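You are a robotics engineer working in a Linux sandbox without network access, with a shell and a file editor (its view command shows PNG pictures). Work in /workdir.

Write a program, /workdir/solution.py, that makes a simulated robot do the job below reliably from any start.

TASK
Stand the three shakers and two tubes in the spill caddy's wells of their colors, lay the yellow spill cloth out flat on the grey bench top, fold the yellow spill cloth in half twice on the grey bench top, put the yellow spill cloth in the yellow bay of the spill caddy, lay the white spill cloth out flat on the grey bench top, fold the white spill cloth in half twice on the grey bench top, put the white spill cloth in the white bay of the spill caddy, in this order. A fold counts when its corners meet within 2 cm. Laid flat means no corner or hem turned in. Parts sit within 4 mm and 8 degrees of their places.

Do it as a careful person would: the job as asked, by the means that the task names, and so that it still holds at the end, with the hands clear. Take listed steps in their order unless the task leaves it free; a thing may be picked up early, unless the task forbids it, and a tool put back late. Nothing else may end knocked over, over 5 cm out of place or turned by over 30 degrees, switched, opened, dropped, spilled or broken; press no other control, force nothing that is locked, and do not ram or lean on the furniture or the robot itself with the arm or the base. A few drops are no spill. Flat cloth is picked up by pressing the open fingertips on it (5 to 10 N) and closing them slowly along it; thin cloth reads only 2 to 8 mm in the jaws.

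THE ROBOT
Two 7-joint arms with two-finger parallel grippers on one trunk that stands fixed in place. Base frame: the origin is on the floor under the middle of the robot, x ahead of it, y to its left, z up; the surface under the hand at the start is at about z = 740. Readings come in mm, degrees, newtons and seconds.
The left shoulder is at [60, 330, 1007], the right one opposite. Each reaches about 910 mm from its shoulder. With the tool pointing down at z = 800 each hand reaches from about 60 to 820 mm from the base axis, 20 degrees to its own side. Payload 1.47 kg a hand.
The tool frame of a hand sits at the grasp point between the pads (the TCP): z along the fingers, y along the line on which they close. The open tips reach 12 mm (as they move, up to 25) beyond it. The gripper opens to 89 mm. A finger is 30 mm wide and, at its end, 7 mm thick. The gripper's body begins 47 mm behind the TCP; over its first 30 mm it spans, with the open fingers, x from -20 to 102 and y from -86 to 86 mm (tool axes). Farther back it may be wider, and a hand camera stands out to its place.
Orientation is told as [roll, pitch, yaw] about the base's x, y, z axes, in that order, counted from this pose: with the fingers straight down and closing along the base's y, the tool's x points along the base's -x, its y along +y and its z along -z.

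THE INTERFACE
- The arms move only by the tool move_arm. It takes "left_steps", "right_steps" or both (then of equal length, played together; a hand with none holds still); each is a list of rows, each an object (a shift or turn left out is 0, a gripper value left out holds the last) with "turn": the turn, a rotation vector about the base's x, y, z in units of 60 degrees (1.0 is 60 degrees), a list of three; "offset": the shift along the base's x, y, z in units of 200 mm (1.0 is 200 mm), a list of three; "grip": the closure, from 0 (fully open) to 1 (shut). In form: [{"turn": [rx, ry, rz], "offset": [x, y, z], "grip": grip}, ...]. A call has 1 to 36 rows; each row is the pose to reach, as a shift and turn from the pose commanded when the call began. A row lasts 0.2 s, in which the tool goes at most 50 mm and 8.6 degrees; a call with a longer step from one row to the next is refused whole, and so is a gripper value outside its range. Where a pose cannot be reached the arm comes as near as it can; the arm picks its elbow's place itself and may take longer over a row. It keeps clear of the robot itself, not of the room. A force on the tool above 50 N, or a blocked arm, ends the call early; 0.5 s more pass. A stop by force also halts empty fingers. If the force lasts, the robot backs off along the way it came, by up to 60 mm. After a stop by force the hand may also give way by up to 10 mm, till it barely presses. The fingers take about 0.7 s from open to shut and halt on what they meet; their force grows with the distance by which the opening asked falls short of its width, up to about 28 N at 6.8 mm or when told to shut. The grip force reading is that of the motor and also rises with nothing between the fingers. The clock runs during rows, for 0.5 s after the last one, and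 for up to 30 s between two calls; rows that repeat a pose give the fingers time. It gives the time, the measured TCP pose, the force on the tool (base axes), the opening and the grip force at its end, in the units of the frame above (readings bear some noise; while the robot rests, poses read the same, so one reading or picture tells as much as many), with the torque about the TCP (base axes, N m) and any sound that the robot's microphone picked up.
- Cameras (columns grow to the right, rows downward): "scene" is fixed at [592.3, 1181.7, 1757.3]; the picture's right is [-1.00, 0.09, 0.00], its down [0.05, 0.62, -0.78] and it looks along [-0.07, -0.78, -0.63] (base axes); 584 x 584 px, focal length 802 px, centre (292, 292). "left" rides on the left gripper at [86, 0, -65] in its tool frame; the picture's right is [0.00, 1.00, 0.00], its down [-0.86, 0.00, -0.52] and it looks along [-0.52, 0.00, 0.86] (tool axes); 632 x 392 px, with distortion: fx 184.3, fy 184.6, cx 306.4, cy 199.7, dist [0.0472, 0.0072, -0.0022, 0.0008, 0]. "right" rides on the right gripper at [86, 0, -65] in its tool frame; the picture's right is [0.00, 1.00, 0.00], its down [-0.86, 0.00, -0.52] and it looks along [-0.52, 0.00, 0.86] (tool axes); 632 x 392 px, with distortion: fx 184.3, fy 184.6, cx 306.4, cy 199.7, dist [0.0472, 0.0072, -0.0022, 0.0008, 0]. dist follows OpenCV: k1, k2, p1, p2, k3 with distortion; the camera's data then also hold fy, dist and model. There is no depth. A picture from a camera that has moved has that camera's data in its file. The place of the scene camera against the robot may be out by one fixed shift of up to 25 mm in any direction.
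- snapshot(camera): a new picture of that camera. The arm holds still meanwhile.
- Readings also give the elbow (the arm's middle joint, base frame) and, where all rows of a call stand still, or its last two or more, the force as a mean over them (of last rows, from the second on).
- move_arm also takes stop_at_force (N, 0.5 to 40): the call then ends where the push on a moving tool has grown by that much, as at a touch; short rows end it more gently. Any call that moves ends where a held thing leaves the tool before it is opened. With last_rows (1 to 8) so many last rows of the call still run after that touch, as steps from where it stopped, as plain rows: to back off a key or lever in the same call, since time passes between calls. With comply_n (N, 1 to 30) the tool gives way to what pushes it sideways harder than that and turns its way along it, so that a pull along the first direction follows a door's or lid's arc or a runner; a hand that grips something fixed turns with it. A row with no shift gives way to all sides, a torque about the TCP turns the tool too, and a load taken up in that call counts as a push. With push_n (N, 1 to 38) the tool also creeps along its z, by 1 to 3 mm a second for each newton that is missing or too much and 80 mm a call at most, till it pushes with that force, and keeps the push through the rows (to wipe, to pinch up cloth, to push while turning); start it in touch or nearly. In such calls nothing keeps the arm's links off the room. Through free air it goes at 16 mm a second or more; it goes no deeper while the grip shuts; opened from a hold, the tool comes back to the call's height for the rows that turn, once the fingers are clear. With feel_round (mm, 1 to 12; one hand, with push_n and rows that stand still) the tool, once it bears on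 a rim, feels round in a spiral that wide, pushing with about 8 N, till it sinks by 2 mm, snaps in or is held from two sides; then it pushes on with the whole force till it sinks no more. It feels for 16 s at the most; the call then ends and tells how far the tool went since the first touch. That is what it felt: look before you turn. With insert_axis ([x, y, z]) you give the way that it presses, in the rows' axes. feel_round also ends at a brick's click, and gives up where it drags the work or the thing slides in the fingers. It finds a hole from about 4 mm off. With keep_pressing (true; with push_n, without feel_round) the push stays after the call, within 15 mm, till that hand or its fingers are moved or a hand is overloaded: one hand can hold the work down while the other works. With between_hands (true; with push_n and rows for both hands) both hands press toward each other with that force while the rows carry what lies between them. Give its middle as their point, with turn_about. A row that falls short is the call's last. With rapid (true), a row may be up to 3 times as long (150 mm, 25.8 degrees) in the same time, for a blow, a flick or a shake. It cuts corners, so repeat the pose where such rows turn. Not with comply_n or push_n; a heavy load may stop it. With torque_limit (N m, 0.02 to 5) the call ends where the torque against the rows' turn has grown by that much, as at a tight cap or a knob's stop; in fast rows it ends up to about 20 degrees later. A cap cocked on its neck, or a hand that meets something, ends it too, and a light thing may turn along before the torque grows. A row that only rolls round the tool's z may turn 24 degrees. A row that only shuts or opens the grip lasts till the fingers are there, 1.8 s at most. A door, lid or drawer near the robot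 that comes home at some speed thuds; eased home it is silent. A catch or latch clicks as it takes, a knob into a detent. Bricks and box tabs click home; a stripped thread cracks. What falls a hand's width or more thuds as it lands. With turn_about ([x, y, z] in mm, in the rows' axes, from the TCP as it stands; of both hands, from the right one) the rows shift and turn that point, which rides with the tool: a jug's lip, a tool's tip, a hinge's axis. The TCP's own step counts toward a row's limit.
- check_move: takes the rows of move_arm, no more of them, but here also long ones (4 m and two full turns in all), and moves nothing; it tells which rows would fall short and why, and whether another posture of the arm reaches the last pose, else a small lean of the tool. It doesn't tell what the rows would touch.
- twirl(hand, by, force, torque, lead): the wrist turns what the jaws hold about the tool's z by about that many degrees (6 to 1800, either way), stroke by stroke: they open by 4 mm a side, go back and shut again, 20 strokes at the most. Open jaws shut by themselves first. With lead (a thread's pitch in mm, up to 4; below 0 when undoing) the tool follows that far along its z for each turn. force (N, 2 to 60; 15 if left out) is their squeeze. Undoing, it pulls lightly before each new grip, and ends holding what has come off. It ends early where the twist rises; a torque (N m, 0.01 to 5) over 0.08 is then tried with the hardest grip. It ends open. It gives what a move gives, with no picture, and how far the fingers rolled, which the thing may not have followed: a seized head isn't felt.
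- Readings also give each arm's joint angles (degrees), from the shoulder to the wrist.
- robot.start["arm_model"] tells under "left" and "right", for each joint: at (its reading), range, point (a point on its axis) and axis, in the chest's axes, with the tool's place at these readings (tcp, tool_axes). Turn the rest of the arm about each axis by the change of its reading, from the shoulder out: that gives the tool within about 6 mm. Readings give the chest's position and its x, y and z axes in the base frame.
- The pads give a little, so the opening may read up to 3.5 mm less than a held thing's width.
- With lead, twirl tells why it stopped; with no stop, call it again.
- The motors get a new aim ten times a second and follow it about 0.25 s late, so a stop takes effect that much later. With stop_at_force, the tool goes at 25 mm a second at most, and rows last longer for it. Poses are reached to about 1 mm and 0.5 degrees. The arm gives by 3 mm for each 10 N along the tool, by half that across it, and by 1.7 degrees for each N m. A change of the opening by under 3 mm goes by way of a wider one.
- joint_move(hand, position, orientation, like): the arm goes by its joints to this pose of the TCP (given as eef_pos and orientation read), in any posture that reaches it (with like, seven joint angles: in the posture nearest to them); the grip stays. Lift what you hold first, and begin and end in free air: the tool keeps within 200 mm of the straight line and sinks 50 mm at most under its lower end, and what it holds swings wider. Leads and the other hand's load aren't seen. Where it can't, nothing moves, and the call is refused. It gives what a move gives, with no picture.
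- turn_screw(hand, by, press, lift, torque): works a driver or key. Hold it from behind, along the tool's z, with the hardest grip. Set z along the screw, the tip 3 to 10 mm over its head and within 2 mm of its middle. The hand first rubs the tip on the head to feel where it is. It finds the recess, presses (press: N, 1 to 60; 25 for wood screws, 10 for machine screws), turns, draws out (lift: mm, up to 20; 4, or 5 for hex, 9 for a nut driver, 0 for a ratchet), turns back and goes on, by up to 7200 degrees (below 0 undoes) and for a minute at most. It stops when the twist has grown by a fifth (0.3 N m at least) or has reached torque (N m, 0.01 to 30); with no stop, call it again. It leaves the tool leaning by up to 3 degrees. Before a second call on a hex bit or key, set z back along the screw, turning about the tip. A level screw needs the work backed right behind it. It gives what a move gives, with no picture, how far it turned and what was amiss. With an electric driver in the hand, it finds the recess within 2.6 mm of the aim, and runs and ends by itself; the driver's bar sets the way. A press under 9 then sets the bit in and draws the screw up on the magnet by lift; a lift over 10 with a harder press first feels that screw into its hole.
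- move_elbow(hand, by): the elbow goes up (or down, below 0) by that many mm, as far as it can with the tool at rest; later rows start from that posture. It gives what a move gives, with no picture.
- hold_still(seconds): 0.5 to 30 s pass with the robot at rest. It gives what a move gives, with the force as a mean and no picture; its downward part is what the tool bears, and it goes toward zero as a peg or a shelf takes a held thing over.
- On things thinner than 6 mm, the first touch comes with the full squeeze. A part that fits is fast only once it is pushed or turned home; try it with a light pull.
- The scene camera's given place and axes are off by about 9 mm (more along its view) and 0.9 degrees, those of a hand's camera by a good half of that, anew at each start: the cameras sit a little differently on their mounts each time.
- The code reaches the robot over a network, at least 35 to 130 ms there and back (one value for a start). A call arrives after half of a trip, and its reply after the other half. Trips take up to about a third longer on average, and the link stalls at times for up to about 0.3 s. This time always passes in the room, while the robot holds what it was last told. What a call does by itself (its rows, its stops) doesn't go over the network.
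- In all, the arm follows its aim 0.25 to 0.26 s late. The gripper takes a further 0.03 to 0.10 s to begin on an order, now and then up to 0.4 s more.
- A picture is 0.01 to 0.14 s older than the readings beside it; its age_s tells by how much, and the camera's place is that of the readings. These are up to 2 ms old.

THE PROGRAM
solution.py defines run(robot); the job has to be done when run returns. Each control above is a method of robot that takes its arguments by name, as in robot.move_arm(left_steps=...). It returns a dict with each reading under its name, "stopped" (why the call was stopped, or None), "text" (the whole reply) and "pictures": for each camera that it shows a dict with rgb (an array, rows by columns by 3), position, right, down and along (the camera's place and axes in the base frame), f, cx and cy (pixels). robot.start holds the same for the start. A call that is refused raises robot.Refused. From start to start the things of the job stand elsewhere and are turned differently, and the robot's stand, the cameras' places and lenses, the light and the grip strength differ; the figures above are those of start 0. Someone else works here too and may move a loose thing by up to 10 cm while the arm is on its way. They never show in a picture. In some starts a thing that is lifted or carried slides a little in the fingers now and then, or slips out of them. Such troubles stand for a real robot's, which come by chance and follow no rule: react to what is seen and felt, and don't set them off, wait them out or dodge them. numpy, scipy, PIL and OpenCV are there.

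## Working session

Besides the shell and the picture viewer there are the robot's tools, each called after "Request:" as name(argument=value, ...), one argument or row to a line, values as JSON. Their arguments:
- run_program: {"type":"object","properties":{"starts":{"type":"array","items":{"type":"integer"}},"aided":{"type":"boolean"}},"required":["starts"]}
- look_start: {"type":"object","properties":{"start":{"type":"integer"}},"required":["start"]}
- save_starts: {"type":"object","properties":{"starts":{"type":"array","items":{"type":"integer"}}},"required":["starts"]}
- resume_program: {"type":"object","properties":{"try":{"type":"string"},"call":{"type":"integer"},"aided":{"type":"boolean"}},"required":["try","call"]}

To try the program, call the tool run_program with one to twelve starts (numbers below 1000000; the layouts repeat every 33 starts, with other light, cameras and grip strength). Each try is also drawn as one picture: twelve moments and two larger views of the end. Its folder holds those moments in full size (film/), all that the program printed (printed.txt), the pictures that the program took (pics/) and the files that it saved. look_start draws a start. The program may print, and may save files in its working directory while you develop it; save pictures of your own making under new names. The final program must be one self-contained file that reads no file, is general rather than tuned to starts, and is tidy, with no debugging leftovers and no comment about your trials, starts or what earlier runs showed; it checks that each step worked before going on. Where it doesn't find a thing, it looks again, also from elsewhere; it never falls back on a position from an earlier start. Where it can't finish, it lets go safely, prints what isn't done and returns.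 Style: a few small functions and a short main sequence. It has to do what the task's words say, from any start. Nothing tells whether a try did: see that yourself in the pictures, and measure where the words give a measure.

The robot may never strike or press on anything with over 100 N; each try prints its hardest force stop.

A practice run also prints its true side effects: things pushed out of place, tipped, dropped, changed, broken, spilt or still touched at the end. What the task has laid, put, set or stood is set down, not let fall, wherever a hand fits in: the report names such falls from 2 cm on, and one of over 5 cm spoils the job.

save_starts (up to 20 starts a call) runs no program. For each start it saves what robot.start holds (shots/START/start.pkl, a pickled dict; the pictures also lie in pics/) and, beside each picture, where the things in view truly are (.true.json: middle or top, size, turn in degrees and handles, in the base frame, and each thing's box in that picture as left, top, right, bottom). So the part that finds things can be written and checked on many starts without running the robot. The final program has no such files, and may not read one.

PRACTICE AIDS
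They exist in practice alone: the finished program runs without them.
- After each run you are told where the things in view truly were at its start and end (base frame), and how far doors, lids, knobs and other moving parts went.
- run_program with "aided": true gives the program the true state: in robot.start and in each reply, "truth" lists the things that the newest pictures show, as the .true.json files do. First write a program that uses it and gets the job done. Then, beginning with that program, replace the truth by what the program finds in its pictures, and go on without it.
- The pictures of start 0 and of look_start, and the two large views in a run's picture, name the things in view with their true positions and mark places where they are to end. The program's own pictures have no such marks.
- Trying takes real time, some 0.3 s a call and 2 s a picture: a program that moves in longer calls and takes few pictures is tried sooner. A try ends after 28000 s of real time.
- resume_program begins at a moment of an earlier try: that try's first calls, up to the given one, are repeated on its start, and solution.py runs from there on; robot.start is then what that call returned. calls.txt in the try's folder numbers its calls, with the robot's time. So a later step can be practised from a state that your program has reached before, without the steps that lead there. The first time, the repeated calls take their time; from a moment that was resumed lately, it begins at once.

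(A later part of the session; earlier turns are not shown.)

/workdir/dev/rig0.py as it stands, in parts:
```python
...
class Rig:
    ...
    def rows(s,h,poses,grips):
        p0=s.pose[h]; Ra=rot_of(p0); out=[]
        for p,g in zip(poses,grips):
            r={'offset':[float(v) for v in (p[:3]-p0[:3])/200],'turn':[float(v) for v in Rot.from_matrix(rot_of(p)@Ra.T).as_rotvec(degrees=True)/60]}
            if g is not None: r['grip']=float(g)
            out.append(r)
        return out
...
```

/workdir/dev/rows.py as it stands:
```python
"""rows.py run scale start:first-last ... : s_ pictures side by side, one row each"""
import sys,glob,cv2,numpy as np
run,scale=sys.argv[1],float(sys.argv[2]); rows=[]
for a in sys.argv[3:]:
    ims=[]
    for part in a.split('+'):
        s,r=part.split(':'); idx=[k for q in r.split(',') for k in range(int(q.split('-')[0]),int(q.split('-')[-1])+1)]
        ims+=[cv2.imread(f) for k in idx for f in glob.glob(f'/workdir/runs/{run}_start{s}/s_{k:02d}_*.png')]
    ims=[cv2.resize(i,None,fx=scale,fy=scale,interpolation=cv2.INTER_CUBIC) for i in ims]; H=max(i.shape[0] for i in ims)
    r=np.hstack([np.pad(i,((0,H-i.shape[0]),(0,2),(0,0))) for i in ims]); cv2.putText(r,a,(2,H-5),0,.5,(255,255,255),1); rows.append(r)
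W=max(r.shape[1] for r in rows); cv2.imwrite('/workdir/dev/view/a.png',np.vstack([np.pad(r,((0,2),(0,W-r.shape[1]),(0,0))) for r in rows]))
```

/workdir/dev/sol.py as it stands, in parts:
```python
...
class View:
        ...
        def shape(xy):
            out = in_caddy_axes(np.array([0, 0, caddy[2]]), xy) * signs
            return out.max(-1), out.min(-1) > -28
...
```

Request:
run_program(
  starts=[148,149,150,151,152,153,154,155,156,157,158,159],
)

```text
start 148: the program ran to its end; ended at 712 s after 345 calls; force stops 0; side effects: none; picture: runs/020_start148/film.png
truly, at the start (base frame, mm): spill caddy middle [490.0, -494.0, 756.0], turned -6.0 degrees; orange acid neutralizer shaker middle [798.0, -169.0, 787.0], turned 32.0 degrees; blue base neutralizer shaker middle [584.0, -222.0, 787.0], turned 53.0 degrees; purple absorbent shaker middle [555.0, -19.0, 787.0], turned -72.0 degrees; black waste bag tube middle [652.0, -201.0, 780.0], turned -29.0 degrees; green test strip tube middle [439.0, -260.0, 780.0], turned -2.0 degrees; yellow spill cloth middle [726.0, 197.0, 759.0]; grey bench top top [599.0, -248.0, 740.0], turned -90.0 degrees; yellow bay of the spill caddy top [450.0, -581.0, 744.0], turned -6.0 degrees; white spill cloth middle [576.0, 288.0, 758.0]; white bay of the spill caddy top [469.0, -402.0, 744.0], turned -6.0 degrees; folded teal scrub top middle [428.0, 538.0, 769.0], turned -89.0 degrees
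truly, at the end (base frame, mm): spill caddy middle [487.0, -494.0, 756.0], turned -6.0 degrees; orange acid neutralizer shaker middle [565.0, -646.0, 791.0], turned -58.0 degrees; blue base neutralizer shaker middle [572.0, -568.0, 791.0], turned 19.0 degrees; purple absorbent shaker middle [581.0, -491.0, 791.0], turned 179.0 degrees; black waste bag tube middle [587.0, -422.0, 784.0], turned 9.0 degrees; green test strip tube middle [593.0, -358.0, 784.0], turned -76.0 degrees; yellow spill cloth middle [447.0, -579.0, 757.0]; grey bench top top [599.0, -248.0, 740.0], turned -90.0 degrees; yellow bay of the spill caddy top [449.0, -581.0, 744.0], turned -6.0 degrees; white spill cloth middle [473.0, -410.0, 758.0]; white bay of the spill caddy top [466.0, -401.0, 744.0], turned -6.0 degrees; folded teal scrub top middle [428.0, 538.0, 769.0], turned -89.0 degrees; folded teal scrub top middle [435.0, 541.0, 749.0], turned -91.0 degrees

start 149: the program ran to its end; ended at 795 s after 367 calls; force stops 0; side effects: none; picture: runs/020_start149/film.png
truly, at the start (base frame, mm): spill caddy middle [612.0, -366.0, 756.0], turned -179.0 degrees; orange acid neutralizer shaker middle [904.0, -89.0, 787.0], turned 132.0 degrees; blue base neutralizer shaker middle [554.0, 129.0, 787.0], turned -155.0 degrees; purple absorbent shaker middle [596.0, -97.0, 787.0], turned -40.0 degrees; black waste bag tube middle [573.0, 34.0, 780.0], turned 17.0 degrees; green test strip tube middle [698.0, -18.0, 780.0], turned -147.0 degrees; yellow spill cloth middle [775.0, 297.0, 759.0]; grey bench top top [649.0, -148.0, 740.0], turned -90.0 degrees; yellow bay of the spill caddy top [641.0, -276.0, 744.0], turned -179.0 degrees; white spill cloth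 middle [626.0, 388.0, 758.0]; white bay of the spill caddy top [643.0, -456.0, 744.0], turned -179.0 degrees
truly, at the end (base frame, mm): spill caddy middle [622.0, -375.0, 756.0], turned -179.0 degrees; orange acid neutralizer shaker middle [527.0, -233.0, 791.0], turned 175.0 degrees; blue base neutralizer shaker middle [529.0, -312.0, 791.0], turned -134.0 degrees; purple absorbent shaker middle [529.0, -388.0, 791.0], turned -70.0 degrees; black waste bag tube middle [531.0, -458.0, 784.0], turned -3.0 degrees; green test strip tube middle [533.0, -523.0, 784.0], turned 136.0 degrees; yellow spill cloth middle [663.0, -293.0, 760.0]; grey bench top top [649.0, -148.0, 740.0], turned -90.0 degrees; yellow bay of the spill caddy top [650.0, -284.0, 744.0], turned -179.0 degrees; white spill cloth middle [655.0, -458.0, 758.0]; white bay of the spill caddy top [654.0, -464.0, 744.0], turned -179.0 degrees; folded teal scrub top middle [478.0, 638.0, 769.0], turned -89.0 degrees; folded teal scrub top middle [485.0, 641.0, 749.0], turned -91.0 degrees

start 150: the program ran to its end; ended at 370 s after 188 calls; force stops 0; side effects: none; picture: runs/020_start150/film.png
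truly, at the start (base frame, mm): spill caddy middle [551.0, -353.0, 756.0], turned 85.0 degrees; orange acid neutralizer shaker middle [513.0, 67.0, 787.0], turned 146.0 degrees; blue base neutralizer shaker middle [816.0, 4.0, 787.0], turned 161.0 degrees; purple absorbent shaker middle [577.0, -155.0, 787.0], turned 23.0 degrees; black waste bag tube middle [722.0, -151.0, 780.0], turned 3.0 degrees; green test strip tube middle [589.0, -80.0, 780.0], turned -74.0 degrees; yellow spill cloth middle [725.0, 297.0, 759.0]; grey bench top top [599.0, -148.0, 740.0], turned -90.0 degrees; yellow bay of the spill caddy top [637.0, -391.0, 744.0], turned 85.0 degrees; white spill cloth middle [576.0, 388.0, 758.0]; white bay of the spill caddy top [458.0, -375.0, 744.0], turned 85.0 degrees
truly, at the end (base frame, mm): spill caddy middle [550.0, -353.0, 756.0], turned 85.0 degrees; orange acid neutralizer shaker middle [701.0, -275.0, 791.0], turned 109.0 degrees; blue base neutralizer shaker middle [623.0, -267.0, 791.0], turned 143.0 degrees; purple absorbent shaker middle [546.0, -260.0, 791.0], turned -17.0 degrees; black waste bag tube middle [476.0, -254.0, 784.0], turned -1.0 degrees; green test strip tube middle [412.0, -249.0, 784.0], turned -86.0 degrees; yellow spill cloth middle [401.0, -28.0, 755.0]; grey bench top top [599.0, -148.0, 740.0], turned -90.0 degrees; yellow bay of the spill caddy top [637.0, -391.0, 744.0], turned 85.0 degrees; white spill cloth middle [576.0, 388.0, 758.0]; white bay of the spill caddy top [457.0, -375.0, 744.0], turned 85.0 degrees; folded teal scrub top middle [428.0, 638.0, 769.0], turned -89.0 degrees; folded teal scrub top middle [435.0, 641.0, 749.0], turned -91.0 degrees

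start 151: the program ran to its end; ended at 1121 s after 527 calls; force stops 0; side effects: none; picture: runs/020_start151/film.png
truly, at the start (base frame, mm): spill caddy middle [591.0, -349.0, 756.0], turned 160.0 degrees; orange acid neutralizer shaker middle [628.0, 328.0, 787.0], turned 106.0 degrees; blue base neutralizer shaker middle [465.0, -33.0, 787.0], turned -139.0 degrees; purple absorbent shaker middle [809.0, 6.0, 787.0], turned 94.0 degrees; black waste bag tube middle [708.0, -66.0, 780.0], turned 49.0 degrees; green test strip tube middle [621.0, 179.0, 780.0], turned 78.0 degrees; yellow spill cloth middle [776.0, 397.0, 759.0]; grey bench top top [649.0, -48.0, 740.0], turned -90.0 degrees; yellow bay of the spill caddy top [650.0, -275.0, 744.0], turned 160.0 degrees; white spill cloth middle [576.0, 477.0, 758.0]; white bay of the spill caddy top [588.0, -444.0, 744.0], turned 160.0 degrees
truly, at the end (base frame, mm): spill caddy middle [588.0, -353.0, 756.0], turned 159.0 degrees; orange acid neutralizer shaker middle [551.0, -187.0, 791.0], turned 88.0 degrees; blue base neutralizer shaker middle [524.0, -260.0, 791.0], turned -167.0 degrees; purple absorbent shaker middle [497.0, -332.0, 791.0], turned 144.0 degrees; black waste bag tube middle [472.0, -397.0, 784.0], turned 18.0 degrees; green test strip tube middle [450.0, -458.0, 784.0], turned 74.0 degrees; yellow spill cloth middle [651.0, -274.0, 757.0]; grey bench top top [649.0, -48.0, 740.0], turned -90.0 degrees; yellow bay of the spill caddy top [647.0, -280.0, 744.0], turned 159.0 degrees; white spill cloth middle [580.0, -449.0, 758.0]; white bay of the spill caddy top [584.0, -448.0, 744.0], turned 159.0 degrees

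start 152: the program ran to its end; ended at 719 s after 352 calls; force stops 0; side effects: none; picture: runs/020_start152/film.png
truly, at the start (base frame, mm): spill caddy middle [572.0, -628.0, 756.0], turned 105.0 degrees; orange acid neutralizer shaker middle [430.0, -75.0, 787.0], turned -29.0 degrees; blue base neutralizer shaker middle [591.0, -274.0, 787.0], turned -129.0 degrees; purple absorbent shaker middle [390.0, -252.0, 787.0], turned -24.0 degrees; black waste bag tube middle [723.0, -395.0, 780.0], turned -100.0 degrees; green test strip tube middle [517.0, -346.0, 780.0], turned 148.0 degrees; yellow spill cloth middle [726.0, 147.0, 759.0]; grey bench top top [599.0, -298.0, 740.0], turned -90.0 degrees; yellow bay of the spill caddy top [666.0, -634.0, 744.0], turned 105.0 degrees; white spill cloth middle [576.0, 238.0, 758.0]; white bay of the spill caddy top [492.0, -680.0, 744.0], turned 105.0 degrees
truly, at the end (base frame, mm): spill caddy middle [573.0, -630.0, 756.0], turned 105.0 degrees; orange acid neutralizer shaker middle [688.0, -504.0, 791.0], turned -78.0 degrees; blue base neutralizer shaker middle [612.0, -525.0, 791.0], turned -139.0 degrees; purple absorbent shaker middle [537.0, -543.0, 791.0], turned -61.0 degrees; black waste bag tube middle [469.0, -562.0, 784.0], turned -139.0 degrees; green test strip tube middle [408.0, -577.0, 784.0], turned -155.0 degrees; yellow spill cloth middle [668.0, -635.0, 759.0]; grey bench top top [599.0, -298.0, 740.0], turned -90.0 degrees; yellow bay of the spill caddy top [667.0, -636.0, 744.0], turned 105.0 degrees; white spill cloth middle [478.0, -679.0, 760.0]; white bay of the spill caddy top [493.0, -682.0, 744.0], turned 105.0 degrees; folded teal scrub top middle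 [428.0, 488.0, 769.0], turned -89.0 degrees; folded teal scrub top middle [435.0, 491.0, 749.0], turned -91.0 degrees

start 153: the program ran to its end; ended at 1443 s after 703 calls; force stops 1, the hardest at 50 N; side effects: none; picture: runs/020_start153/film.png
truly, at the start (base frame, mm): spill caddy middle [584.0, -456.0, 756.0], turned -174.0 degrees; orange acid neutralizer shaker middle [733.0, -159.0, 787.0], turned -134.0 degrees; blue base neutralizer shaker middle [591.0, -75.0, 787.0], turned 89.0 degrees; purple absorbent shaker middle [651.0, 98.0, 787.0], turned -177.0 degrees; black waste bag tube middle [671.0, 13.0, 780.0], turned 128.0 degrees; green test strip tube middle [665.0, -108.0, 780.0], turned 48.0 degrees; yellow spill cloth middle [775.0, 297.0, 759.0]; grey bench top top [649.0, -148.0, 740.0], turned -90.0 degrees; yellow bay of the spill caddy top [605.0, -364.0, 744.0], turned -174.0 degrees; white spill cloth middle [626.0, 388.0, 758.0]; white bay of the spill caddy top [623.0, -543.0, 744.0], turned -174.0 degrees
truly, at the end (base frame, mm): spill caddy middle [583.0, -456.0, 756.0], turned -175.0 degrees; orange acid neutralizer shaker middle [478.0, -320.0, 791.0], turned 152.0 degrees; blue base neutralizer shaker middle [485.0, -399.0, 791.0], turned 70.0 degrees; purple absorbent shaker middle [493.0, -476.0, 791.0], turned 84.0 degrees; black waste bag tube middle [499.0, -545.0, 784.0], turned -38.0 degrees; green test strip tube middle [505.0, -609.0, 784.0], turned -79.0 degrees; yellow spill cloth middle [597.0, -371.0, 758.0]; grey bench top top [649.0, -148.0, 740.0], turned -90.0 degrees; yellow bay of the spill caddy top [605.0, -363.0, 744.0], turned -175.0 degrees; white spill cloth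 middle [632.0, -544.0, 758.0]; white bay of the spill caddy top [622.0, -542.0, 744.0], turned -175.0 degrees; folded teal scrub top middle [478.0, 638.0, 769.0], turned -89.0 degrees; folded teal scrub top middle [485.0, 641.0, 749.0], turned -91.0 degrees

start 154: the program ran to its end; ended at 1006 s after 464 calls; force stops 0; side effects: none; picture: runs/020_start154/film.png
truly, at the start (base frame, mm): spill caddy middle [471.0, -297.0, 756.0], turned 115.0 degrees; orange acid neutralizer shaker middle [764.0, 166.0, 787.0], turned -16.0 degrees; blue base neutralizer shaker middle [534.0, -33.0, 787.0], turned 85.0 degrees; purple absorbent shaker middle [599.0, 54.0, 787.0], turned 46.0 degrees; black waste bag tube middle [512.0, 88.0, 780.0], turned 124.0 degrees; green test strip tube middle [527.0, 187.0, 780.0], turned 151.0 degrees; yellow spill cloth middle [725.0, 447.0, 759.0]; grey bench top top [599.0, 2.0, 740.0], turned -90.0 degrees; yellow bay of the spill caddy top [565.0, -286.0, 744.0], turned 115.0 degrees; white spill cloth middle [576.0, 538.0, 758.0]; white bay of the spill caddy top [402.0, -363.0, 744.0], turned 115.0 degrees
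truly, at the end (base frame, mm): spill caddy middle [472.0, -300.0, 756.0], turned 115.0 degrees; orange acid neutralizer shaker middle [563.0, -156.0, 791.0], turned -60.0 degrees; blue base neutralizer shaker middle [492.0, -189.0, 791.0], turned 72.0 degrees; purple absorbent shaker middle [422.0, -223.0, 791.0], turned 27.0 degrees; black waste bag tube middle [359.0, -252.0, 784.0], turned 21.0 degrees; green test strip tube middle [302.0, -279.0, 784.0], turned -20.0 degrees; yellow spill cloth middle [572.0, -300.0, 761.0]; grey bench top top [599.0, 2.0, 740.0], turned -90.0 degrees; yellow bay of the spill caddy top [567.0, -289.0, 744.0], turned 115.0 degrees; white spill cloth middle [397.0, -365.0, 759.0]; white bay of the spill caddy top [404.0, -366.0, 744.0], turned 115.0 degrees

start 155: the program ran to its end; ended at 707 s after 342 calls; force stops 0; side effects: none; picture: runs/020_start155/film.png
truly, at the start (base frame, mm): spill caddy middle [640.0, -447.0, 756.0], turned 90.0 degrees; orange acid neutralizer shaker middle [615.0, 159.0, 787.0], turned 101.0 degrees; blue base neutralizer shaker middle [535.0, -240.0, 787.0], turned -167.0 degrees; purple absorbent shaker middle [702.0, -87.0, 787.0], turned -49.0 degrees; black waste bag tube middle [603.0, -167.0, 780.0], turned -113.0 degrees; green test strip tube middle [541.0, -128.0, 780.0], turned 76.0 degrees; yellow spill cloth middle [775.0, 297.0, 759.0]; grey bench top top [649.0, -148.0, 740.0], turned -90.0 degrees; yellow bay of the spill caddy top [730.0, -477.0, 744.0], turned 90.0 degrees; white spill cloth middle [626.0, 388.0, 758.0]; white bay of the spill caddy top [550.0, -477.0, 744.0], turned 90.0 degrees
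truly, at the end (base frame, mm): spill caddy middle [638.0, -457.0, 756.0], turned 91.0 degrees; orange acid neutralizer shaker middle [779.0, -362.0, 791.0], turned 61.0 degrees; blue base neutralizer shaker middle [701.0, -364.0, 791.0], turned 166.0 degrees; purple absorbent shaker middle [624.0, -365.0, 791.0], turned -71.0 degrees; black waste bag tube middle [554.0, -366.0, 784.0], turned -72.0 degrees; green test strip tube middle [490.0, -367.0, 784.0], turned 81.0 degrees; yellow spill cloth middle [730.0, -483.0, 758.0]; grey bench top top [649.0, -148.0, 740.0], turned -90.0 degrees; yellow bay of the spill caddy top [728.0, -485.0, 744.0], turned 91.0 degrees; white spill cloth middle [555.0, -482.0, 762.0]; white bay of the spill caddy top [548.0, -488.0, 744.0], turned 91.0 degrees; folded teal scrub top middle [478.0, 638.0, 769.0], turned -89.0 degrees; folded teal scrub top middle [485.0, 641.0, 749.0], turned -91.0 degrees

start 156: the program ran to its end; ended at 755 s after 359 calls; force stops 0; side effects: none; picture: runs/020_start156/film.png
truly, at the start (base frame, mm): spill caddy middle [458.0, -340.0, 756.0], turned 144.0 degrees; orange acid neutralizer shaker middle [727.0, 54.0, 787.0], turned -84.0 degrees; blue base neutralizer shaker middle [569.0, 50.0, 787.0], turned 62.0 degrees; purple absorbent shaker middle [445.0, 6.0, 787.0], turned -19.0 degrees; black waste bag tube middle [578.0, 199.0, 780.0], turned -171.0 degrees; green test strip tube middle [599.0, -45.0, 780.0], turned 86.0 degrees; yellow spill cloth middle [725.0, 247.0, 759.0]; grey bench top top [599.0, -198.0, 740.0], turned -90.0 degrees; yellow bay of the spill caddy top [535.0, -284.0, 744.0], turned 144.0 degrees; white spill cloth middle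 [576.0, 338.0, 758.0]; white bay of the spill caddy top [430.0, -431.0, 744.0], turned 144.0 degrees
truly, at the end (base frame, mm): spill caddy middle [462.0, -343.0, 756.0], turned 144.0 degrees; orange acid neutralizer shaker middle [472.0, -171.0, 791.0], turned 148.0 degrees; blue base neutralizer shaker middle [427.0, -236.0, 791.0], turned 55.0 degrees; purple absorbent shaker middle [380.0, -298.0, 791.0], turned -55.0 degrees; black waste bag tube middle [339.0, -354.0, 784.0], turned 48.0 degrees; green test strip tube middle [302.0, -407.0, 784.0], turned 99.0 degrees; yellow spill cloth middle [544.0, -290.0, 761.0]; grey bench top top [599.0, -198.0, 740.0], turned -90.0 degrees; yellow bay of the spill caddy top [540.0, -288.0, 744.0], turned 144.0 degrees; white spill cloth middle [441.0, -433.0, 762.0]; white bay of the spill caddy top [434.0, -433.0, 744.0], turned 144.0 degrees; folded teal scrub top middle [428.0, 588.0, 769.0], turned -89.0 degrees; folded teal scrub top middle [435.0, 591.0, 749.0], turned -91.0 degrees

start 157: the program ran to its end; ended at 781 s after 381 calls; force stops 0; side effects: none; picture: runs/020_start157/film.png
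truly, at the start (base frame, mm): spill caddy middle [526.0, -443.0, 756.0], turned 126.0 degrees; orange acid neutralizer shaker middle [683.0, -18.0, 787.0], turned -92.0 degrees; blue base neutralizer shaker middle [617.0, -98.0, 787.0], turned 69.0 degrees; purple absorbent shaker middle [662.0, 114.0, 787.0], turned 52.0 degrees; black waste bag tube middle [501.0, -172.0, 780.0], turned 121.0 degrees; green test strip tube middle [638.0, 51.0, 780.0], turned -31.0 degrees; yellow spill cloth middle [775.0, 297.0, 759.0]; grey bench top top [649.0, -148.0, 740.0], turned -90.0 degrees; yellow bay of the spill caddy top [617.0, -415.0, 744.0], turned 126.0 degrees; white spill cloth middle [557.0, 368.0, 759.0]; white bay of the spill caddy top [471.0, -520.0, 744.0], turned 126.0 degrees
truly, at the end (base frame, mm): spill caddy middle [521.0, -445.0, 756.0], turned 125.0 degrees; orange acid neutralizer shaker middle [585.0, -287.0, 791.0], turned -55.0 degrees; blue base neutralizer shaker middle [522.0, -333.0, 791.0], turned 45.0 degrees; purple absorbent shaker middle [459.0, -377.0, 791.0], turned 9.0 degrees; black waste bag tube middle [401.0, -417.0, 784.0], turned 147.0 degrees; green test strip tube middle [349.0, -455.0, 784.0], turned -42.0 degrees; yellow spill cloth middle [611.0, -419.0, 758.0]; grey bench top top [649.0, -148.0, 740.0], turned -90.0 degrees; yellow bay of the spill caddy top [612.0, -418.0, 744.0], turned 125.0 degrees; white spill cloth middle [467.0, -522.0, 760.0]; white bay of the spill caddy top [465.0, -522.0, 744.0], turned 125.0 degrees; folded teal scrub top middle [478.0, 638.0, 769.0], turned -89.0 degrees; folded teal scrub top middle [485.0, 641.0, 749.0], turned -91.0 degrees

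start 158: the program ran to its end; ended at 828 s after 393 calls; force stops 0; side effects: none; picture: runs/020_start158/film.png
truly, at the start (base frame, mm): spill caddy middle [616.0, -309.0, 756.0], turned 70.0 degrees; orange acid neutralizer shaker middle [434.0, -10.0, 787.0], turned 60.0 degrees; blue base neutralizer shaker middle [634.0, 67.0, 787.0], turned -103.0 degrees; purple absorbent shaker middle [607.0, 258.0, 787.0], turned 178.0 degrees; black waste bag tube middle [727.0, 152.0, 780.0], turned 31.0 degrees; green test strip tube middle [705.0, 86.0, 780.0], turned 55.0 degrees; yellow spill cloth middle [776.0, 397.0, 759.0]; grey bench top top [649.0, -48.0, 740.0], turned -90.0 degrees; yellow bay of the spill caddy top [690.0, -369.0, 744.0], turned 70.0 degrees; white spill cloth middle [559.0, 485.0, 759.0]; white bay of the spill caddy top [521.0, -306.0, 744.0], turned 70.0 degrees; folded teal scrub top middle [479.0, 738.0, 769.0], turned -89.0 degrees; folded teal scrub top middle [486.0, 741.0, 749.0], turned -91.0 degrees
truly, at the end (base frame, mm): spill caddy middle [615.0, -309.0, 756.0], turned 70.0 degrees; orange acid neutralizer shaker middle [781.0, -272.0, 791.0], turned 24.0 degrees; blue base neutralizer shaker middle [708.0, -245.0, 791.0], turned -130.0 degrees; purple absorbent shaker middle [634.0, -218.0, 791.0], turned 129.0 degrees; black waste bag tube middle [570.0, -194.0, 784.0], turned -13.0 degrees; green test strip tube middle [509.0, -171.0, 784.0], turned 27.0 degrees; yellow spill cloth middle [690.0, -368.0, 758.0]; grey bench top top [649.0, -48.0, 740.0], turned -90.0 degrees; yellow bay of the spill caddy top [689.0, -368.0, 744.0], turned 70.0 degrees; white spill cloth middle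 [527.0, -298.0, 759.0]; white bay of the spill caddy top [520.0, -306.0, 744.0], turned 70.0 degrees

start 159: the program ran to its end; ended at 713 s after 353 calls; force stops 0; side effects: none; picture: runs/020_start159/film.png
truly, at the start (base frame, mm): spill caddy middle [587.0, -410.0, 756.0], turned 29.0 degrees; orange acid neutralizer shaker middle [446.0, -141.0, 787.0], turned 25.0 degrees; blue base neutralizer shaker middle [714.0, -81.0, 787.0], turned 47.0 degrees; purple absorbent shaker middle [679.0, 40.0, 787.0], turned -139.0 degrees; black waste bag tube middle [577.0, -118.0, 780.0], turned 58.0 degrees; green test strip tube middle [674.0, 185.0, 780.0], turned 174.0 degrees; yellow spill cloth middle [728.0, 248.0, 761.0]; grey bench top top [599.0, -198.0, 740.0], turned -90.0 degrees; yellow bay of the spill caddy top [604.0, -504.0, 744.0], turned 29.0 degrees; white spill cloth middle [576.0, 338.0, 758.0]; white bay of the spill caddy top [517.0, -346.0, 744.0], turned 29.0 degrees; folded teal scrub top middle [428.0, 588.0, 769.0], turned -89.0 degrees; folded teal scrub top middle [435.0, 591.0, 749.0], turned -91.0 degrees
truly, at the end (base frame, mm): spill caddy middle [586.0, -410.0, 756.0], turned 29.0 degrees; orange acid neutralizer shaker middle [736.0, -492.0, 791.0], turned -45.0 degrees; blue base neutralizer shaker middle [698.0, -424.0, 791.0], turned 18.0 degrees; purple absorbent shaker middle [660.0, -355.0, 791.0], turned 157.0 degrees; black waste bag tube middle [627.0, -295.0, 784.0], turned -21.0 degrees; green test strip tube middle [597.0, -238.0, 784.0], turned 98.0 degrees; yellow spill cloth middle [602.0, -495.0, 757.0]; grey bench top top [599.0, -198.0, 740.0], turned -90.0 degrees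; yellow bay of the spill caddy top [604.0, -504.0, 744.0], turned 29.0 degrees; white spill cloth middle [514.0, -345.0, 761.0]; white bay of the spill caddy top [517.0, -346.0, 744.0], turned 29.0 degrees; folded teal scrub top middle [428.0, 588.0, 769.0], turned -89.0 degrees; folded teal scrub top middle [435.0, 591.0, 749.0], turned -91.0 degrees
```

```bash
cd /workdir; for s in $(seq 148 159); do grep -E "^(PACK|FREE|BADF|SPREAD|sol.Trouble|KeyError|.*Error)" runs/020_start$s/log.txt | sed -E "s/^/$s /; s/corner.*\] -?[0-9]+//" | cut -c1-110; done; cat > dev/packs.py <<'E'
"""packs.py run regex scale [first count]: top | hem side | end side for matching PACK lines"""
import sys,glob,re,cv2,numpy as np
run,pat,scale=sys.argv[1],sys.argv[2],float(sys.argv[3]); rows=[]
for f in sorted(glob.glob(f'/workdir/runs/{run}_start*/log.txt')):
    d=f[:-8]; s=d.split('start')[-1]
    for l in open(f):
        if l.startswith('PACK') and re.search(pat,s+' '+l):
            i=int(l.split()[1]); ims=[cv2.imread(glob.glob(f'{d}/s_{k:02d}_*')[0]) for k in (i,i+1,i+2)]
            e=ims[2][:,-200:]; r=np.hstack([ims[0][:100],ims[1],np.pad(e,((0,0),(0,200-e.shape[1]),(0,0)))]); cv2.putText(r,s+' '+' '.join(re.findall(r'\d+:[-\d.]+',l)),(450,11),0,.4,(0,0,200),1); rows.append(np.pad(r,((0,2),(0,6),(0,0))))
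a=int(sys.argv[4]) if len(sys.argv)>4 else 0; rows=rows[a:a+int(sys.argv[5])] if len(sys.argv)>5 else rows; print(len(rows))
if len(rows)%2: rows.append(0*rows[0])
im=np.vstack([np.hstack(rows[i:i+2]) for i in range(0,len(rows),2)]); cv2.imwrite('/workdir/dev/view/a.png',cv2.resize(im,None,fx=scale,fy=scale,interpolation=cv2.INTER_CUBIC))
E
python3 dev/packs.py 020 ' Z ' 1.15
```

```text
148 FREE [-57.4 -30. ]
148 PACK 4 yellow Z s45 l0 i5 size 149 130 lag 27 -2  14:-0.2 22:2.9
148 PACK 8 yellow end58 l15 size 136 130 lag 8 6  14:-0.2 22:6.3
148 FREE [-46.3 -33.6]
148 PACK 17 white Z s45 l0 i9 size 150 130 lag 24 5  14:2.6 22:5.3
148 PACK 21 white crease58 l15 size 156 132 lag 21 2  14:2.8 22:3.8
149 FREE [-72.5 -21.5]
149 PACK 4 yellow Z s54 l0 i5 size 151 134 lag 48 13  14:2.9 22:3.5
149 PACK 8 yellow crease58 l15 size 156 141 lag 64 64  14:2.5 22:3.1
149 FREE [-56.2 -16.2]
149 PACK 17 white Z s54 l0 i9 size 144 129 lag 46 13  14:3.5 22:4.7
149 PACK 21 white crease58 l0 size 147 129 lag 46 9  14:3.0 22:3.9
150 FREE [-43.7 -37.4]
150 PACK 4 yellow Z s45 l25 i5 size 140 152 lag -10 42  14:2.8 22:3.5
150 PACK 8 yellow crease58 l0 size 169 132 lag 45 -3  14:3.0 22:3.8
150 sol.Trouble: the yellow bay is out of reach
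151 FREE [-40.  -22.5]
151 PACK 4 yellow Z s54 l25 i5 size 141 137 lag 45 16  14:3.0 22:4.0
151 PACK 8 yellow end58 l0 size 142 133 lag 41 10  14:3.0 22:5.7
151 FREE [-66.5 -16.2]
151 PACK 17 white Z s54 l25 i9 size 132 132 lag 12 10  14:2.7 22:4.0
151 PACK 21 white crease58 l0 size 136 131 lag 10 9  14:2.0 22:5.7
152 FREE [-53.8 -30. ]
152 PACK 4 yellow Z s45 l0 i9 size 134 135 lag 15 10  14:3.5 22:7.1
152 PACK 8 yellow crease58 l0 size 137 148 lag 10 21  14:3.3 22:3.5
152 FREE [-56.9 -26.2]
152 PACK 17 white Z s45 l0 i0 size 138 149 lag 21 37  14:2.7 22:3.1
152 PACK 21 white crease58 l15 size 138 129 lag 19 13  14:2.9 22:4.0
153 PACK 3 yellow Z s54 l0 i9 size 202 137 lag 1 7  14:3.9 22:5.5
153 SPREAD
153 FREE [-58.8 -25. ]
153 PACK 10 yellow Z s54 l0 i9 size 132 133 lag 25 15  14:3.7 22:5.6
153 PACK 14 yellow crease58 l15 size 137 131 lag 23 15  14:-0.2 22:6.8
153 FREE [-30.  -22.3]
153 PACK 23 white Z s54 l0 i0 size 150 130 lag 64 64  14:3.9 22:5.3
153 PACK 27 white end58 l15 size 149 129 lag 45 2  14:2.7 22:4.0
154 FREE [-40.7 -19.7]
154 PACK 4 yellow Z s45 l25 i9 size 142 150 lag 15 16  14:3.0 22:4.7
154 PACK 8 yellow end58 l15 size 134 146 lag 12 28  14:0.0 22:-0.3
154 FREE [-37.5 -24. ]
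154 PACK 17 white Z s45 l25 i0 size 143 145 lag 16 3  14:4.5 22:7.1
154 PACK 21 white crease58 l15 size 142 144 lag 12 19  14:3.2 22:4.7
155 FREE [-67.2 -21.2]
155 PACK 4 yellow Z s54 l25 i9 size 147 130 lag 31 4  14:2.9 22:3.8
155 PACK 8 yellow crease58 l15 size 143 130 lag 22 8  14:3.2 22:5.4
155 FREE [-73.8 -15.2]
155 PACK 17 white Z s54 l25 i0 size 151 133 lag 56 13  14:2.1 22:2.9
155 PACK 21 white crease58 l0 size 157 132 lag 56 8  14:2.1 22:2.8
156 FREE [-62.5 -16.1]
156 PACK 4 yellow Z s45 l0 i0 size 139 132 lag 29 10  14:3.3 22:4.4
156 PACK 8 yellow crease58 l0 size 141 131 lag 28 4  14:3.1 22:3.9
156 FREE [-52.4 -35.3]
156 PACK 17 white Z s45 l0 i5 size 140 137 lag 22 6  14:3.1 22:5.1
156 PACK 21 white end58 l0 size 142 133 lag 23 5  14:2.8 22:4.7
157 FREE [-56.2 -28.8]
157 PACK 4 yellow Z s54 l0 i0 size 153 129 lag 31 -3  14:2.7 22:3.1
157 PACK 8 yellow end58 l0 size 153 133 lag 25 -2  14:2.4 22:3.8
157 FREE [-46.3 -27.5]
157 PACK 17 white Z s54 l0 i5 size 140 129 lag 33 8  14:2.7 22:4.3
157 PACK 21 white crease58 l0 size 139 128 lag 19 5  14:2.5 22:4.0
158 FREE [-76.2  -8.7]
158 PACK 4 yellow Z s45 l25 i0 size 148 134 lag 64 64  14:2.7 22:3.5
158 PACK 8 yellow crease58 l0 size 160 132 lag 64 64  14:3.6 22:4.9
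158 FREE [-86.1 -25. ]
158 PACK 17 white Z s45 l25 i5 size 169 140 lag 56 3  14:3.1 22:3.8
158 PACK 21 white crease58 l15 size 173 135 lag 56 21  14:3.1 22:3.7
159 FREE [-70.  -27.5]
159 PACK 4 yellow Z s54 l25 i0 size 142 131 lag 31 8  14:3.4 22:4.6
159 PACK 8 yellow crease58 l15 size 140 133 lag 28 10  14:3.5 22:4.0
159 FREE [-53.8 -19. ]
159 PACK 17 white Z s54 l25 i5 size 143 128 lag 27 5  14:3.1 22:6.0
159 PACK 21 white end58 l15 size 139 130 lag 15 7  14:3.3 22:6.1
24
```

View /workdir/dev/view/a.png

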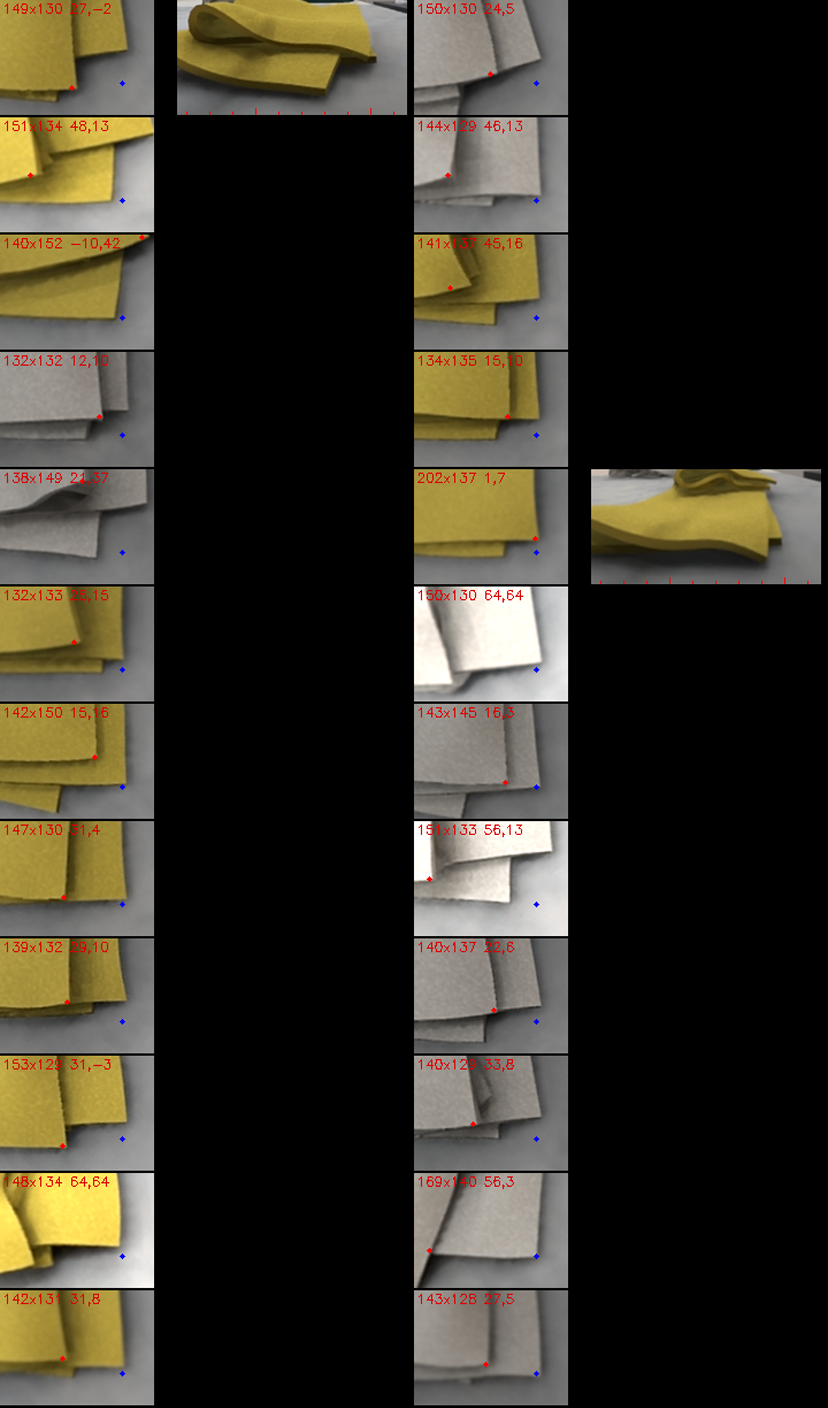

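```bash
cd /workdir; python3 dev/rows.py 020 0.95 148:1-4+148:14-17 151:1-4+151:14-17 152:1-4+152:14-17 154:1-4+154:14-17 156:1-4+156:14-17 157:1-4+157:14-17 159:1-4+159:14-17; grep -E "^(RIM|share)" runs/020_start15[1-7]/log.txt | cut -c15-70 | grep RIM | awk '{printf "%s ", $0; if (NR%3==0) print ""}'
```

```text
151/log.txt:RIM 54 2 12.0 26.8 151/log.txt:RIM 58 4 15.0 28.1 151/log.txt:RIM 58 4 15.2 25.1 
151/log.txt:RIM 54 2 14.7 26.1 151/log.txt:RIM 58 4 15.7 22.9 151/log.txt:RIM 58 4 15.2 24.9 
152/log.txt:RIM 45 2 8.8 9.0 152/log.txt:RIM 58 4 12.7 24.1 152/log.txt:RIM 58 4 12.4 24.0 
152/log.txt:RIM 45 2 12.7 26.7 152/log.txt:RIM 58 4 11.1 27.9 152/log.txt:RIM 58 4 17.6 26.2 
153/log.txt:RIM 54 2 10.9 28.0 153/log.txt:RIM 54 2 15.1 28.3 153/log.txt:RIM 58 4 14.4 25.6 
153/log.txt:RIM 58 4 13.3 27.9 153/log.txt:RIM 54 2 11.0 25.9 153/log.txt:RIM 58 4 14.3 25.2 
153/log.txt:RIM 58 4 13.5 25.3 154/log.txt:RIM 45 2 6.3 20.7 154/log.txt:RIM 58 4 12.3 25.4 
154/log.txt:RIM 58 4 11.1 25.5 154/log.txt:RIM 45 2 6.5 23.6 154/log.txt:RIM 58 4 11.7 27.7 
154/log.txt:RIM 58 4 16.6 25.6 155/log.txt:RIM 54 2 9.6 21.7 155/log.txt:RIM 58 4 17.2 22.1 
155/log.txt:RIM 58 4 17.1 21.1 155/log.txt:RIM 54 2 13.7 22.5 155/log.txt:RIM 58 4 15.6 21.3 
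155/log.txt:RIM 58 4 12.4 22.8 156/log.txt:RIM 45 2 8.2 10.2 156/log.txt:RIM 58 4 20.0 24.0 
156/log.txt:RIM 58 4 13.5 26.1 156/log.txt:RIM 45 2 8.1 9.9 156/log.txt:RIM 58 4 13.1 25.4 
156/log.txt:RIM 58 4 12.7 27.2 157/log.txt:RIM 54 2 7.4 24.7 157/log.txt:RIM 58 4 12.8 26.3 
157/log.txt:RIM 58 4 18.2 23.0 157/log.txt:RIM 54 2 12.5 25.8 157/log.txt:RIM 58 4 16.6 25.5 
157/log.txt:RIM 58 4 17.6 25.2 
```

View /workdir/dev/view/a.png

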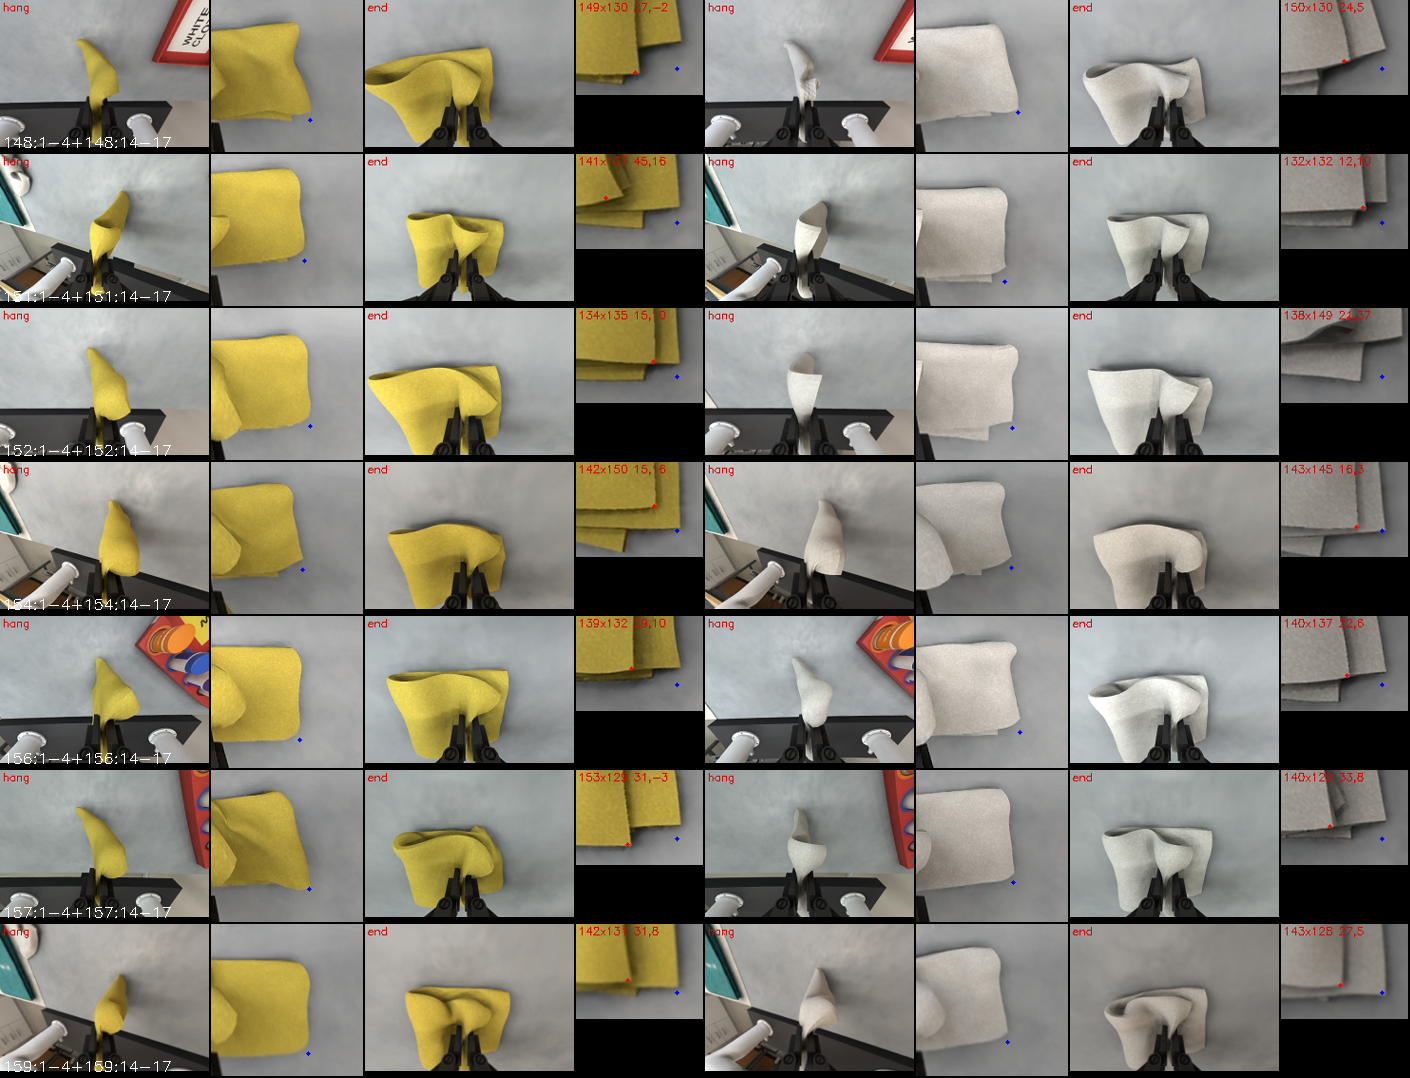

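```bash
cd /workdir; for r in 016 020; do for f in runs/${r}_start*/log.txt; do echo -n "$(echo $f | cut -c15-17): "; grep -E "^SEE|^FLAT|^BADF" $f | awk '/^SEE/{ if ($4=="first"||$4=="undo"||$4=="lay"||$4=="drag"||$4=="slide") {for(i=1;i<=NF;i++) if($i=="side") a=$(i+1); printf "%s%d ", substr($4,1,1), a}} /^FLAT/{printf "| "} /^BADF/{printf "BAD "}'; echo; done; done; grep -B6 -A3 "force stop\|50 N\|above" runs/020_start153/log.txt | cut -c1-220 | head -30
```

```text
124: f152 s167 l165 l208 l226 l223 l243 | u168 l204 l228 l238 l239 l238 l242 l239 | f158 s166 l244 | s123 
125: f150 s167 l164 l192 l236 l241 l243 | s129 u154 l151 l158 l197 l196 d163 l192 l231 l239 l235 l242 l240 | s130 f144 s171 l237 l241 l244 l242 | 
126: f150 s201 l156 l193 d223 l239 l240 | s127 u157 l193 l222 l213 d170 l174 l218 l237 l239 l230 l220 l224 l230 l221 
127: f149 s241 l239 l240 l240 | s129 u188 l229 l217 l214 d158 l194 l237 l240 l243 l240 l241 l239 l241 l243 | BAD l182 l167 l163 d154 l156 d163 d164 l148 d151 l169 l171 l223 l243 | f141 s168 l244 | s124 
128: f152 s242 | u160 l179 l206 l200 d183 l194 l240 l242 | s129 f146 s165 l222 l239 l241 | s127 u149 l181 l242 l236 l241 | 
129: 
130: f152 s222 l240 | s127 u154 l213 l242 | f142 s168 l238 l241 l244 | s126 u176 l200 l241 | 
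131: f146 s211 l241 | u129 l128 l125 l134 s134 d152 l170 l186 l188 d161 l151 l222 l241 | f138 s165 l226 l239 l243 | 
132: f150 s167 l166 l161 d180 l244 | s127 u169 l224 l239 l242 | f152 s160 l192 l134 d190 l148 l196 l243 | s128 
133: f148 s173 l158 l161 d165 l165 l161 l207 l246 | s130 u195 l238 l240 | f139 s166 l226 l241 l241 | s128 
134: f152 s176 l157 l166 d140 l149 l164 l182 l182 d188 l207 l241 | u180 d145 d148 l177 l160 l176 d148 l150 l149 l133 d145 d166 l185 l227 
135: f148 s232 l242 | u138 l161 l164 l170 d169 l173 l237 l243 l241 | f137 s167 l241 | u151 l182 l222 l222 l242 | s127 
148: f147 s222 l242 | f139 s166 l241 | 
149: f149 s214 l222 l232 l241 | f140 s168 l244 | 
150: f148 s241 | 
151: f148 s175 l159 l163 d166 l183 l228 l228 l237 l243 | f144 s164 l183 l239 l232 l243 | 
152: f153 s202 l242 | f140 s165 l239 l244 | 
153: f152 s237 l243 | l166 l209 l242 l234 l232 l239 l238 l239 | f143 s164 l158 l169 d168 l197 l243 | 
154: f149 s174 l173 l165 d144 l161 l175 l237 l243 | f133 s168 l239 l245 | 
155: f148 s214 l240 | f141 s165 l239 l244 | 
156: f155 s214 l242 | f145 s168 l238 l243 l244 | 
157: f152 s227 l243 | f158 s166 l234 l238 l239 l243 | 
158: f153 s196 l243 l233 l242 | f143 s170 l237 l235 l243 | 
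159: f149 s172 s236 l240 | f143 s169 l243 | 
   #536 t=1079.5 rt=1700   L5 [348.4, 14.6, 787.7] [-0.1, -0.1, -155.0] F[0.0, 0.9, 0.7] w49.4 g0.0 J[22, 12, 25, 138, -9, 32, 79] E[152, 272, 1284] R5 [538.7, 52.6, 789.6] [-0.3, 0.1, 175.1] F[-0.3, -0.1, -0.4] w50.2 g0
   #537 t=1081.6 rt=1703  {'stop_at_force': 5} L4 [347.9, 14.3, 767.3] [0.0, 0.0, -155.0] F[-0.3, -0.6, 1.7] w49.4 g0.4 J[23, 15, 24, 138, -12, 29, 82] E[164, 264, 1275] R4 [539.1, 53.2, 767.9] [-0.3, 0.1, 175.1] F[-0.1,
   #538 t=1088.4 rt=1714  {'push_n': 6} L6 [349.4, 13.0, 770.3] [0.1, 0.3, -155.2] F[0.7, -1.3, 6.4] w4.9 g28.3 J[23, 15, 24, 137, -12, 29, 82] E[163, 262, 1278] R6 [540.3, 54.4, 768.2] [0.0, 0.4, 175.3] F[-0.1, 0.7, 5.0
PINCH 50.0 6 [4.9, 5.8]
   #539 t=1092.1 rt=1722   L15 [326.2, 83.1, 963.9] [-1.2, 3.2, 130.4] F[-22.5, 14.3, 1.7] w4.6 g27.9 J[27, -24, 15, 141, 6, 59, -12] E[-10, 350, 1297] R15 [416.0, -41.1, 965.5] [1.5, -4.1, 119.8] F[23.6, -14.7, -1.3] w4
   #540 t=1093.1 rt=1724   L9 [327.4, 91.4, 975.5] [-1.6, 2.7, 121.9] F[0.3, -0.4, -0.5] w4.6 g28.3 J[28, -25, 13, 140, 5, 62, -21] E[-14, 355, 1293] R9 [400.6, -46.8, 977.2] [1.3, -2.6, 114.0] F[-0.2, 0.0, 0.4] w4.5 g27
   TEXT stops so far: 1, the hardest at 50 N
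   TEXT stopped in row 3 (left hand): the force on the tool passed its limit at 50 N (the readings are from after the stop) (hand on the other arm); the commanded pose is now the measured one
   #541 t=1094.9 rt=1728   L6 [327.1, 91.2, 849.1] [-1.6, 2.8, 122.0] F[-0.3, -0.4, 0.8] w4.6 g27.8 J[27, -13, 15, 152, 4, 37, -19] E[41, 325, 1305] R6 [401.0, -46.6, 848.7] [1.4, -2.5, 114.1] F[-0.3, -1.2, 0.0] w4.5 g27
   TEXT stops so far: 1, the hardest at 50 N
   #542 t=1097.6 rt=1733  {'stop_at_force': 4} L5 [327.5, 90.9, 794.9] [-1.6, 2.8, 122.0] F[0.3, 1.0, 0.4] w4.6 g27.9 J[26, -3, 16, 154, 0, 25, -16] E[87, 304, 1301] R5 [401.1, -47.0, 794.3] [1.5, -2.5, 114.0] F[0.3, -0.
   TEXT stops so far: 1, the hardest at 50 N
   #543 t=1099.6 rt=1737   L7 [347.4, 91.1, 795.2] [-1.5, 2.8, 122.0] F[0.7, 0.5, -0.8] w50.5 g0.1 J[25, 0, 15, 151, -1, 26, -17] E[97, 296, 1300] R7 [420.7, -46.8, 794.2] [1.5, -2.7, 113.8] F[-0.9, 0.6, 0.5] w49.9 g0.1 
   TEXT stops so far: 1, the hardest at 50 N
   #544 t=1101.3 rt=1739   L6 [345.1, 93.5, 920.7] [-0.1, 0.8, 121.9] F[-1.7, 2.8, 0.6] w50.5 g0.1 J[26, -17, 14, 142, 5, 54, -22] E[23, 333, 1302] R6 [423.2, -49.3, 920.0] [-0.1, -0.3, 113.6] F[1.6, -1.5, -0.7] w49.9 g0
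   TEXT stops so far: 1, the hardest at 50 N
   #545 t=1104.5 rt=1741   L9 [400.1, 368.7, 1029.7] [0.1, 0.0, -180.0] F[0.2, 0.2, -0.3] w50.5 g0.0 J[0, -27, -5, 132, -2, 75, -4] E[-26, 334, 1293]
   TEXT stops so far: 1, the hardest at 50 N
   #546 t=1107.0 rt=1742   R10 [426.8, -31.4, 997.2] [-5.7, 7.6, -175.9] F[-0.2, -0.5, -0.9] w88.5 g0.0 J[27, -8, 12, 123, 2, 55, 33] E[63, -316, 1304]
   TEXT stops so far: 1, the hardest at 50 N
   #547 t=1109.0 rt=1744   R7 [428.0, -23.1, 1035.9] [-0.2, 14.2, -140.3] F[0.8, 0.2, 1.1] w88.5 g0.0 J[29, -11, 10, 121, 3, 55, -2] E[52, -325, 1305]
   TEXT stops so far: 1, the hardest at 50 N
   #548 snap pics/605_right.png
SEE 19 white lay 1 [359.  36.] side 158.3 box 251.5 122.9 [(141, 3.3), (77, 1.1), (88, 0.3), (91, 0.4), (103, 0.9)]
   #549 t=1111.8 rt=1746   L10 [364.7, 221.5, 985.8] [-0.2, 0.1, -107.9] F[-0.5, 0.5, 0.0] w50.5 g0.0 J[-7, -32, 22, 141, 12, 70, 80] E[-52, 298, 1284] R10 [418.3, -47.8, 988.3] [-5.0, 1.5, 146.5] F[-0.2, 0.6, 0.6] w50.3
   TEXT stops so far: 1, the hardest at 50 N
   #550 t=1112.8 rt=1747 move_elbow {'hand': 'left', 'by': 150} L0 [364.6, 221.1, 986.1] [-0.1, 0.1, -108.0] F[-0.6, 0.9, 0.4] w50.5 g0.0 J[7, -30, 11, 141, 6, 69, 86] E[-45, 331, 1286]
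   TEXT left hand out of reach, approached as far as the arm can: row 1
   TEXT stops so far: 1, the hardest at 50 N
   #551 t=1115.2 rt=1748   L9 [343.5, 133.8, 880.8] [0.0, -0.1, -65.0] F[0.1, 0.4, 0.5] w50.5 g0.1 J[2, -20, 33, 149, 15, 49, 138] E[-1, 302, 1297] R9 [412.5, -62.0, 878.9] [0.1, 0.1, 103.1] F[0.6, -0.1, 0.4] w50.3 g0.0 
```

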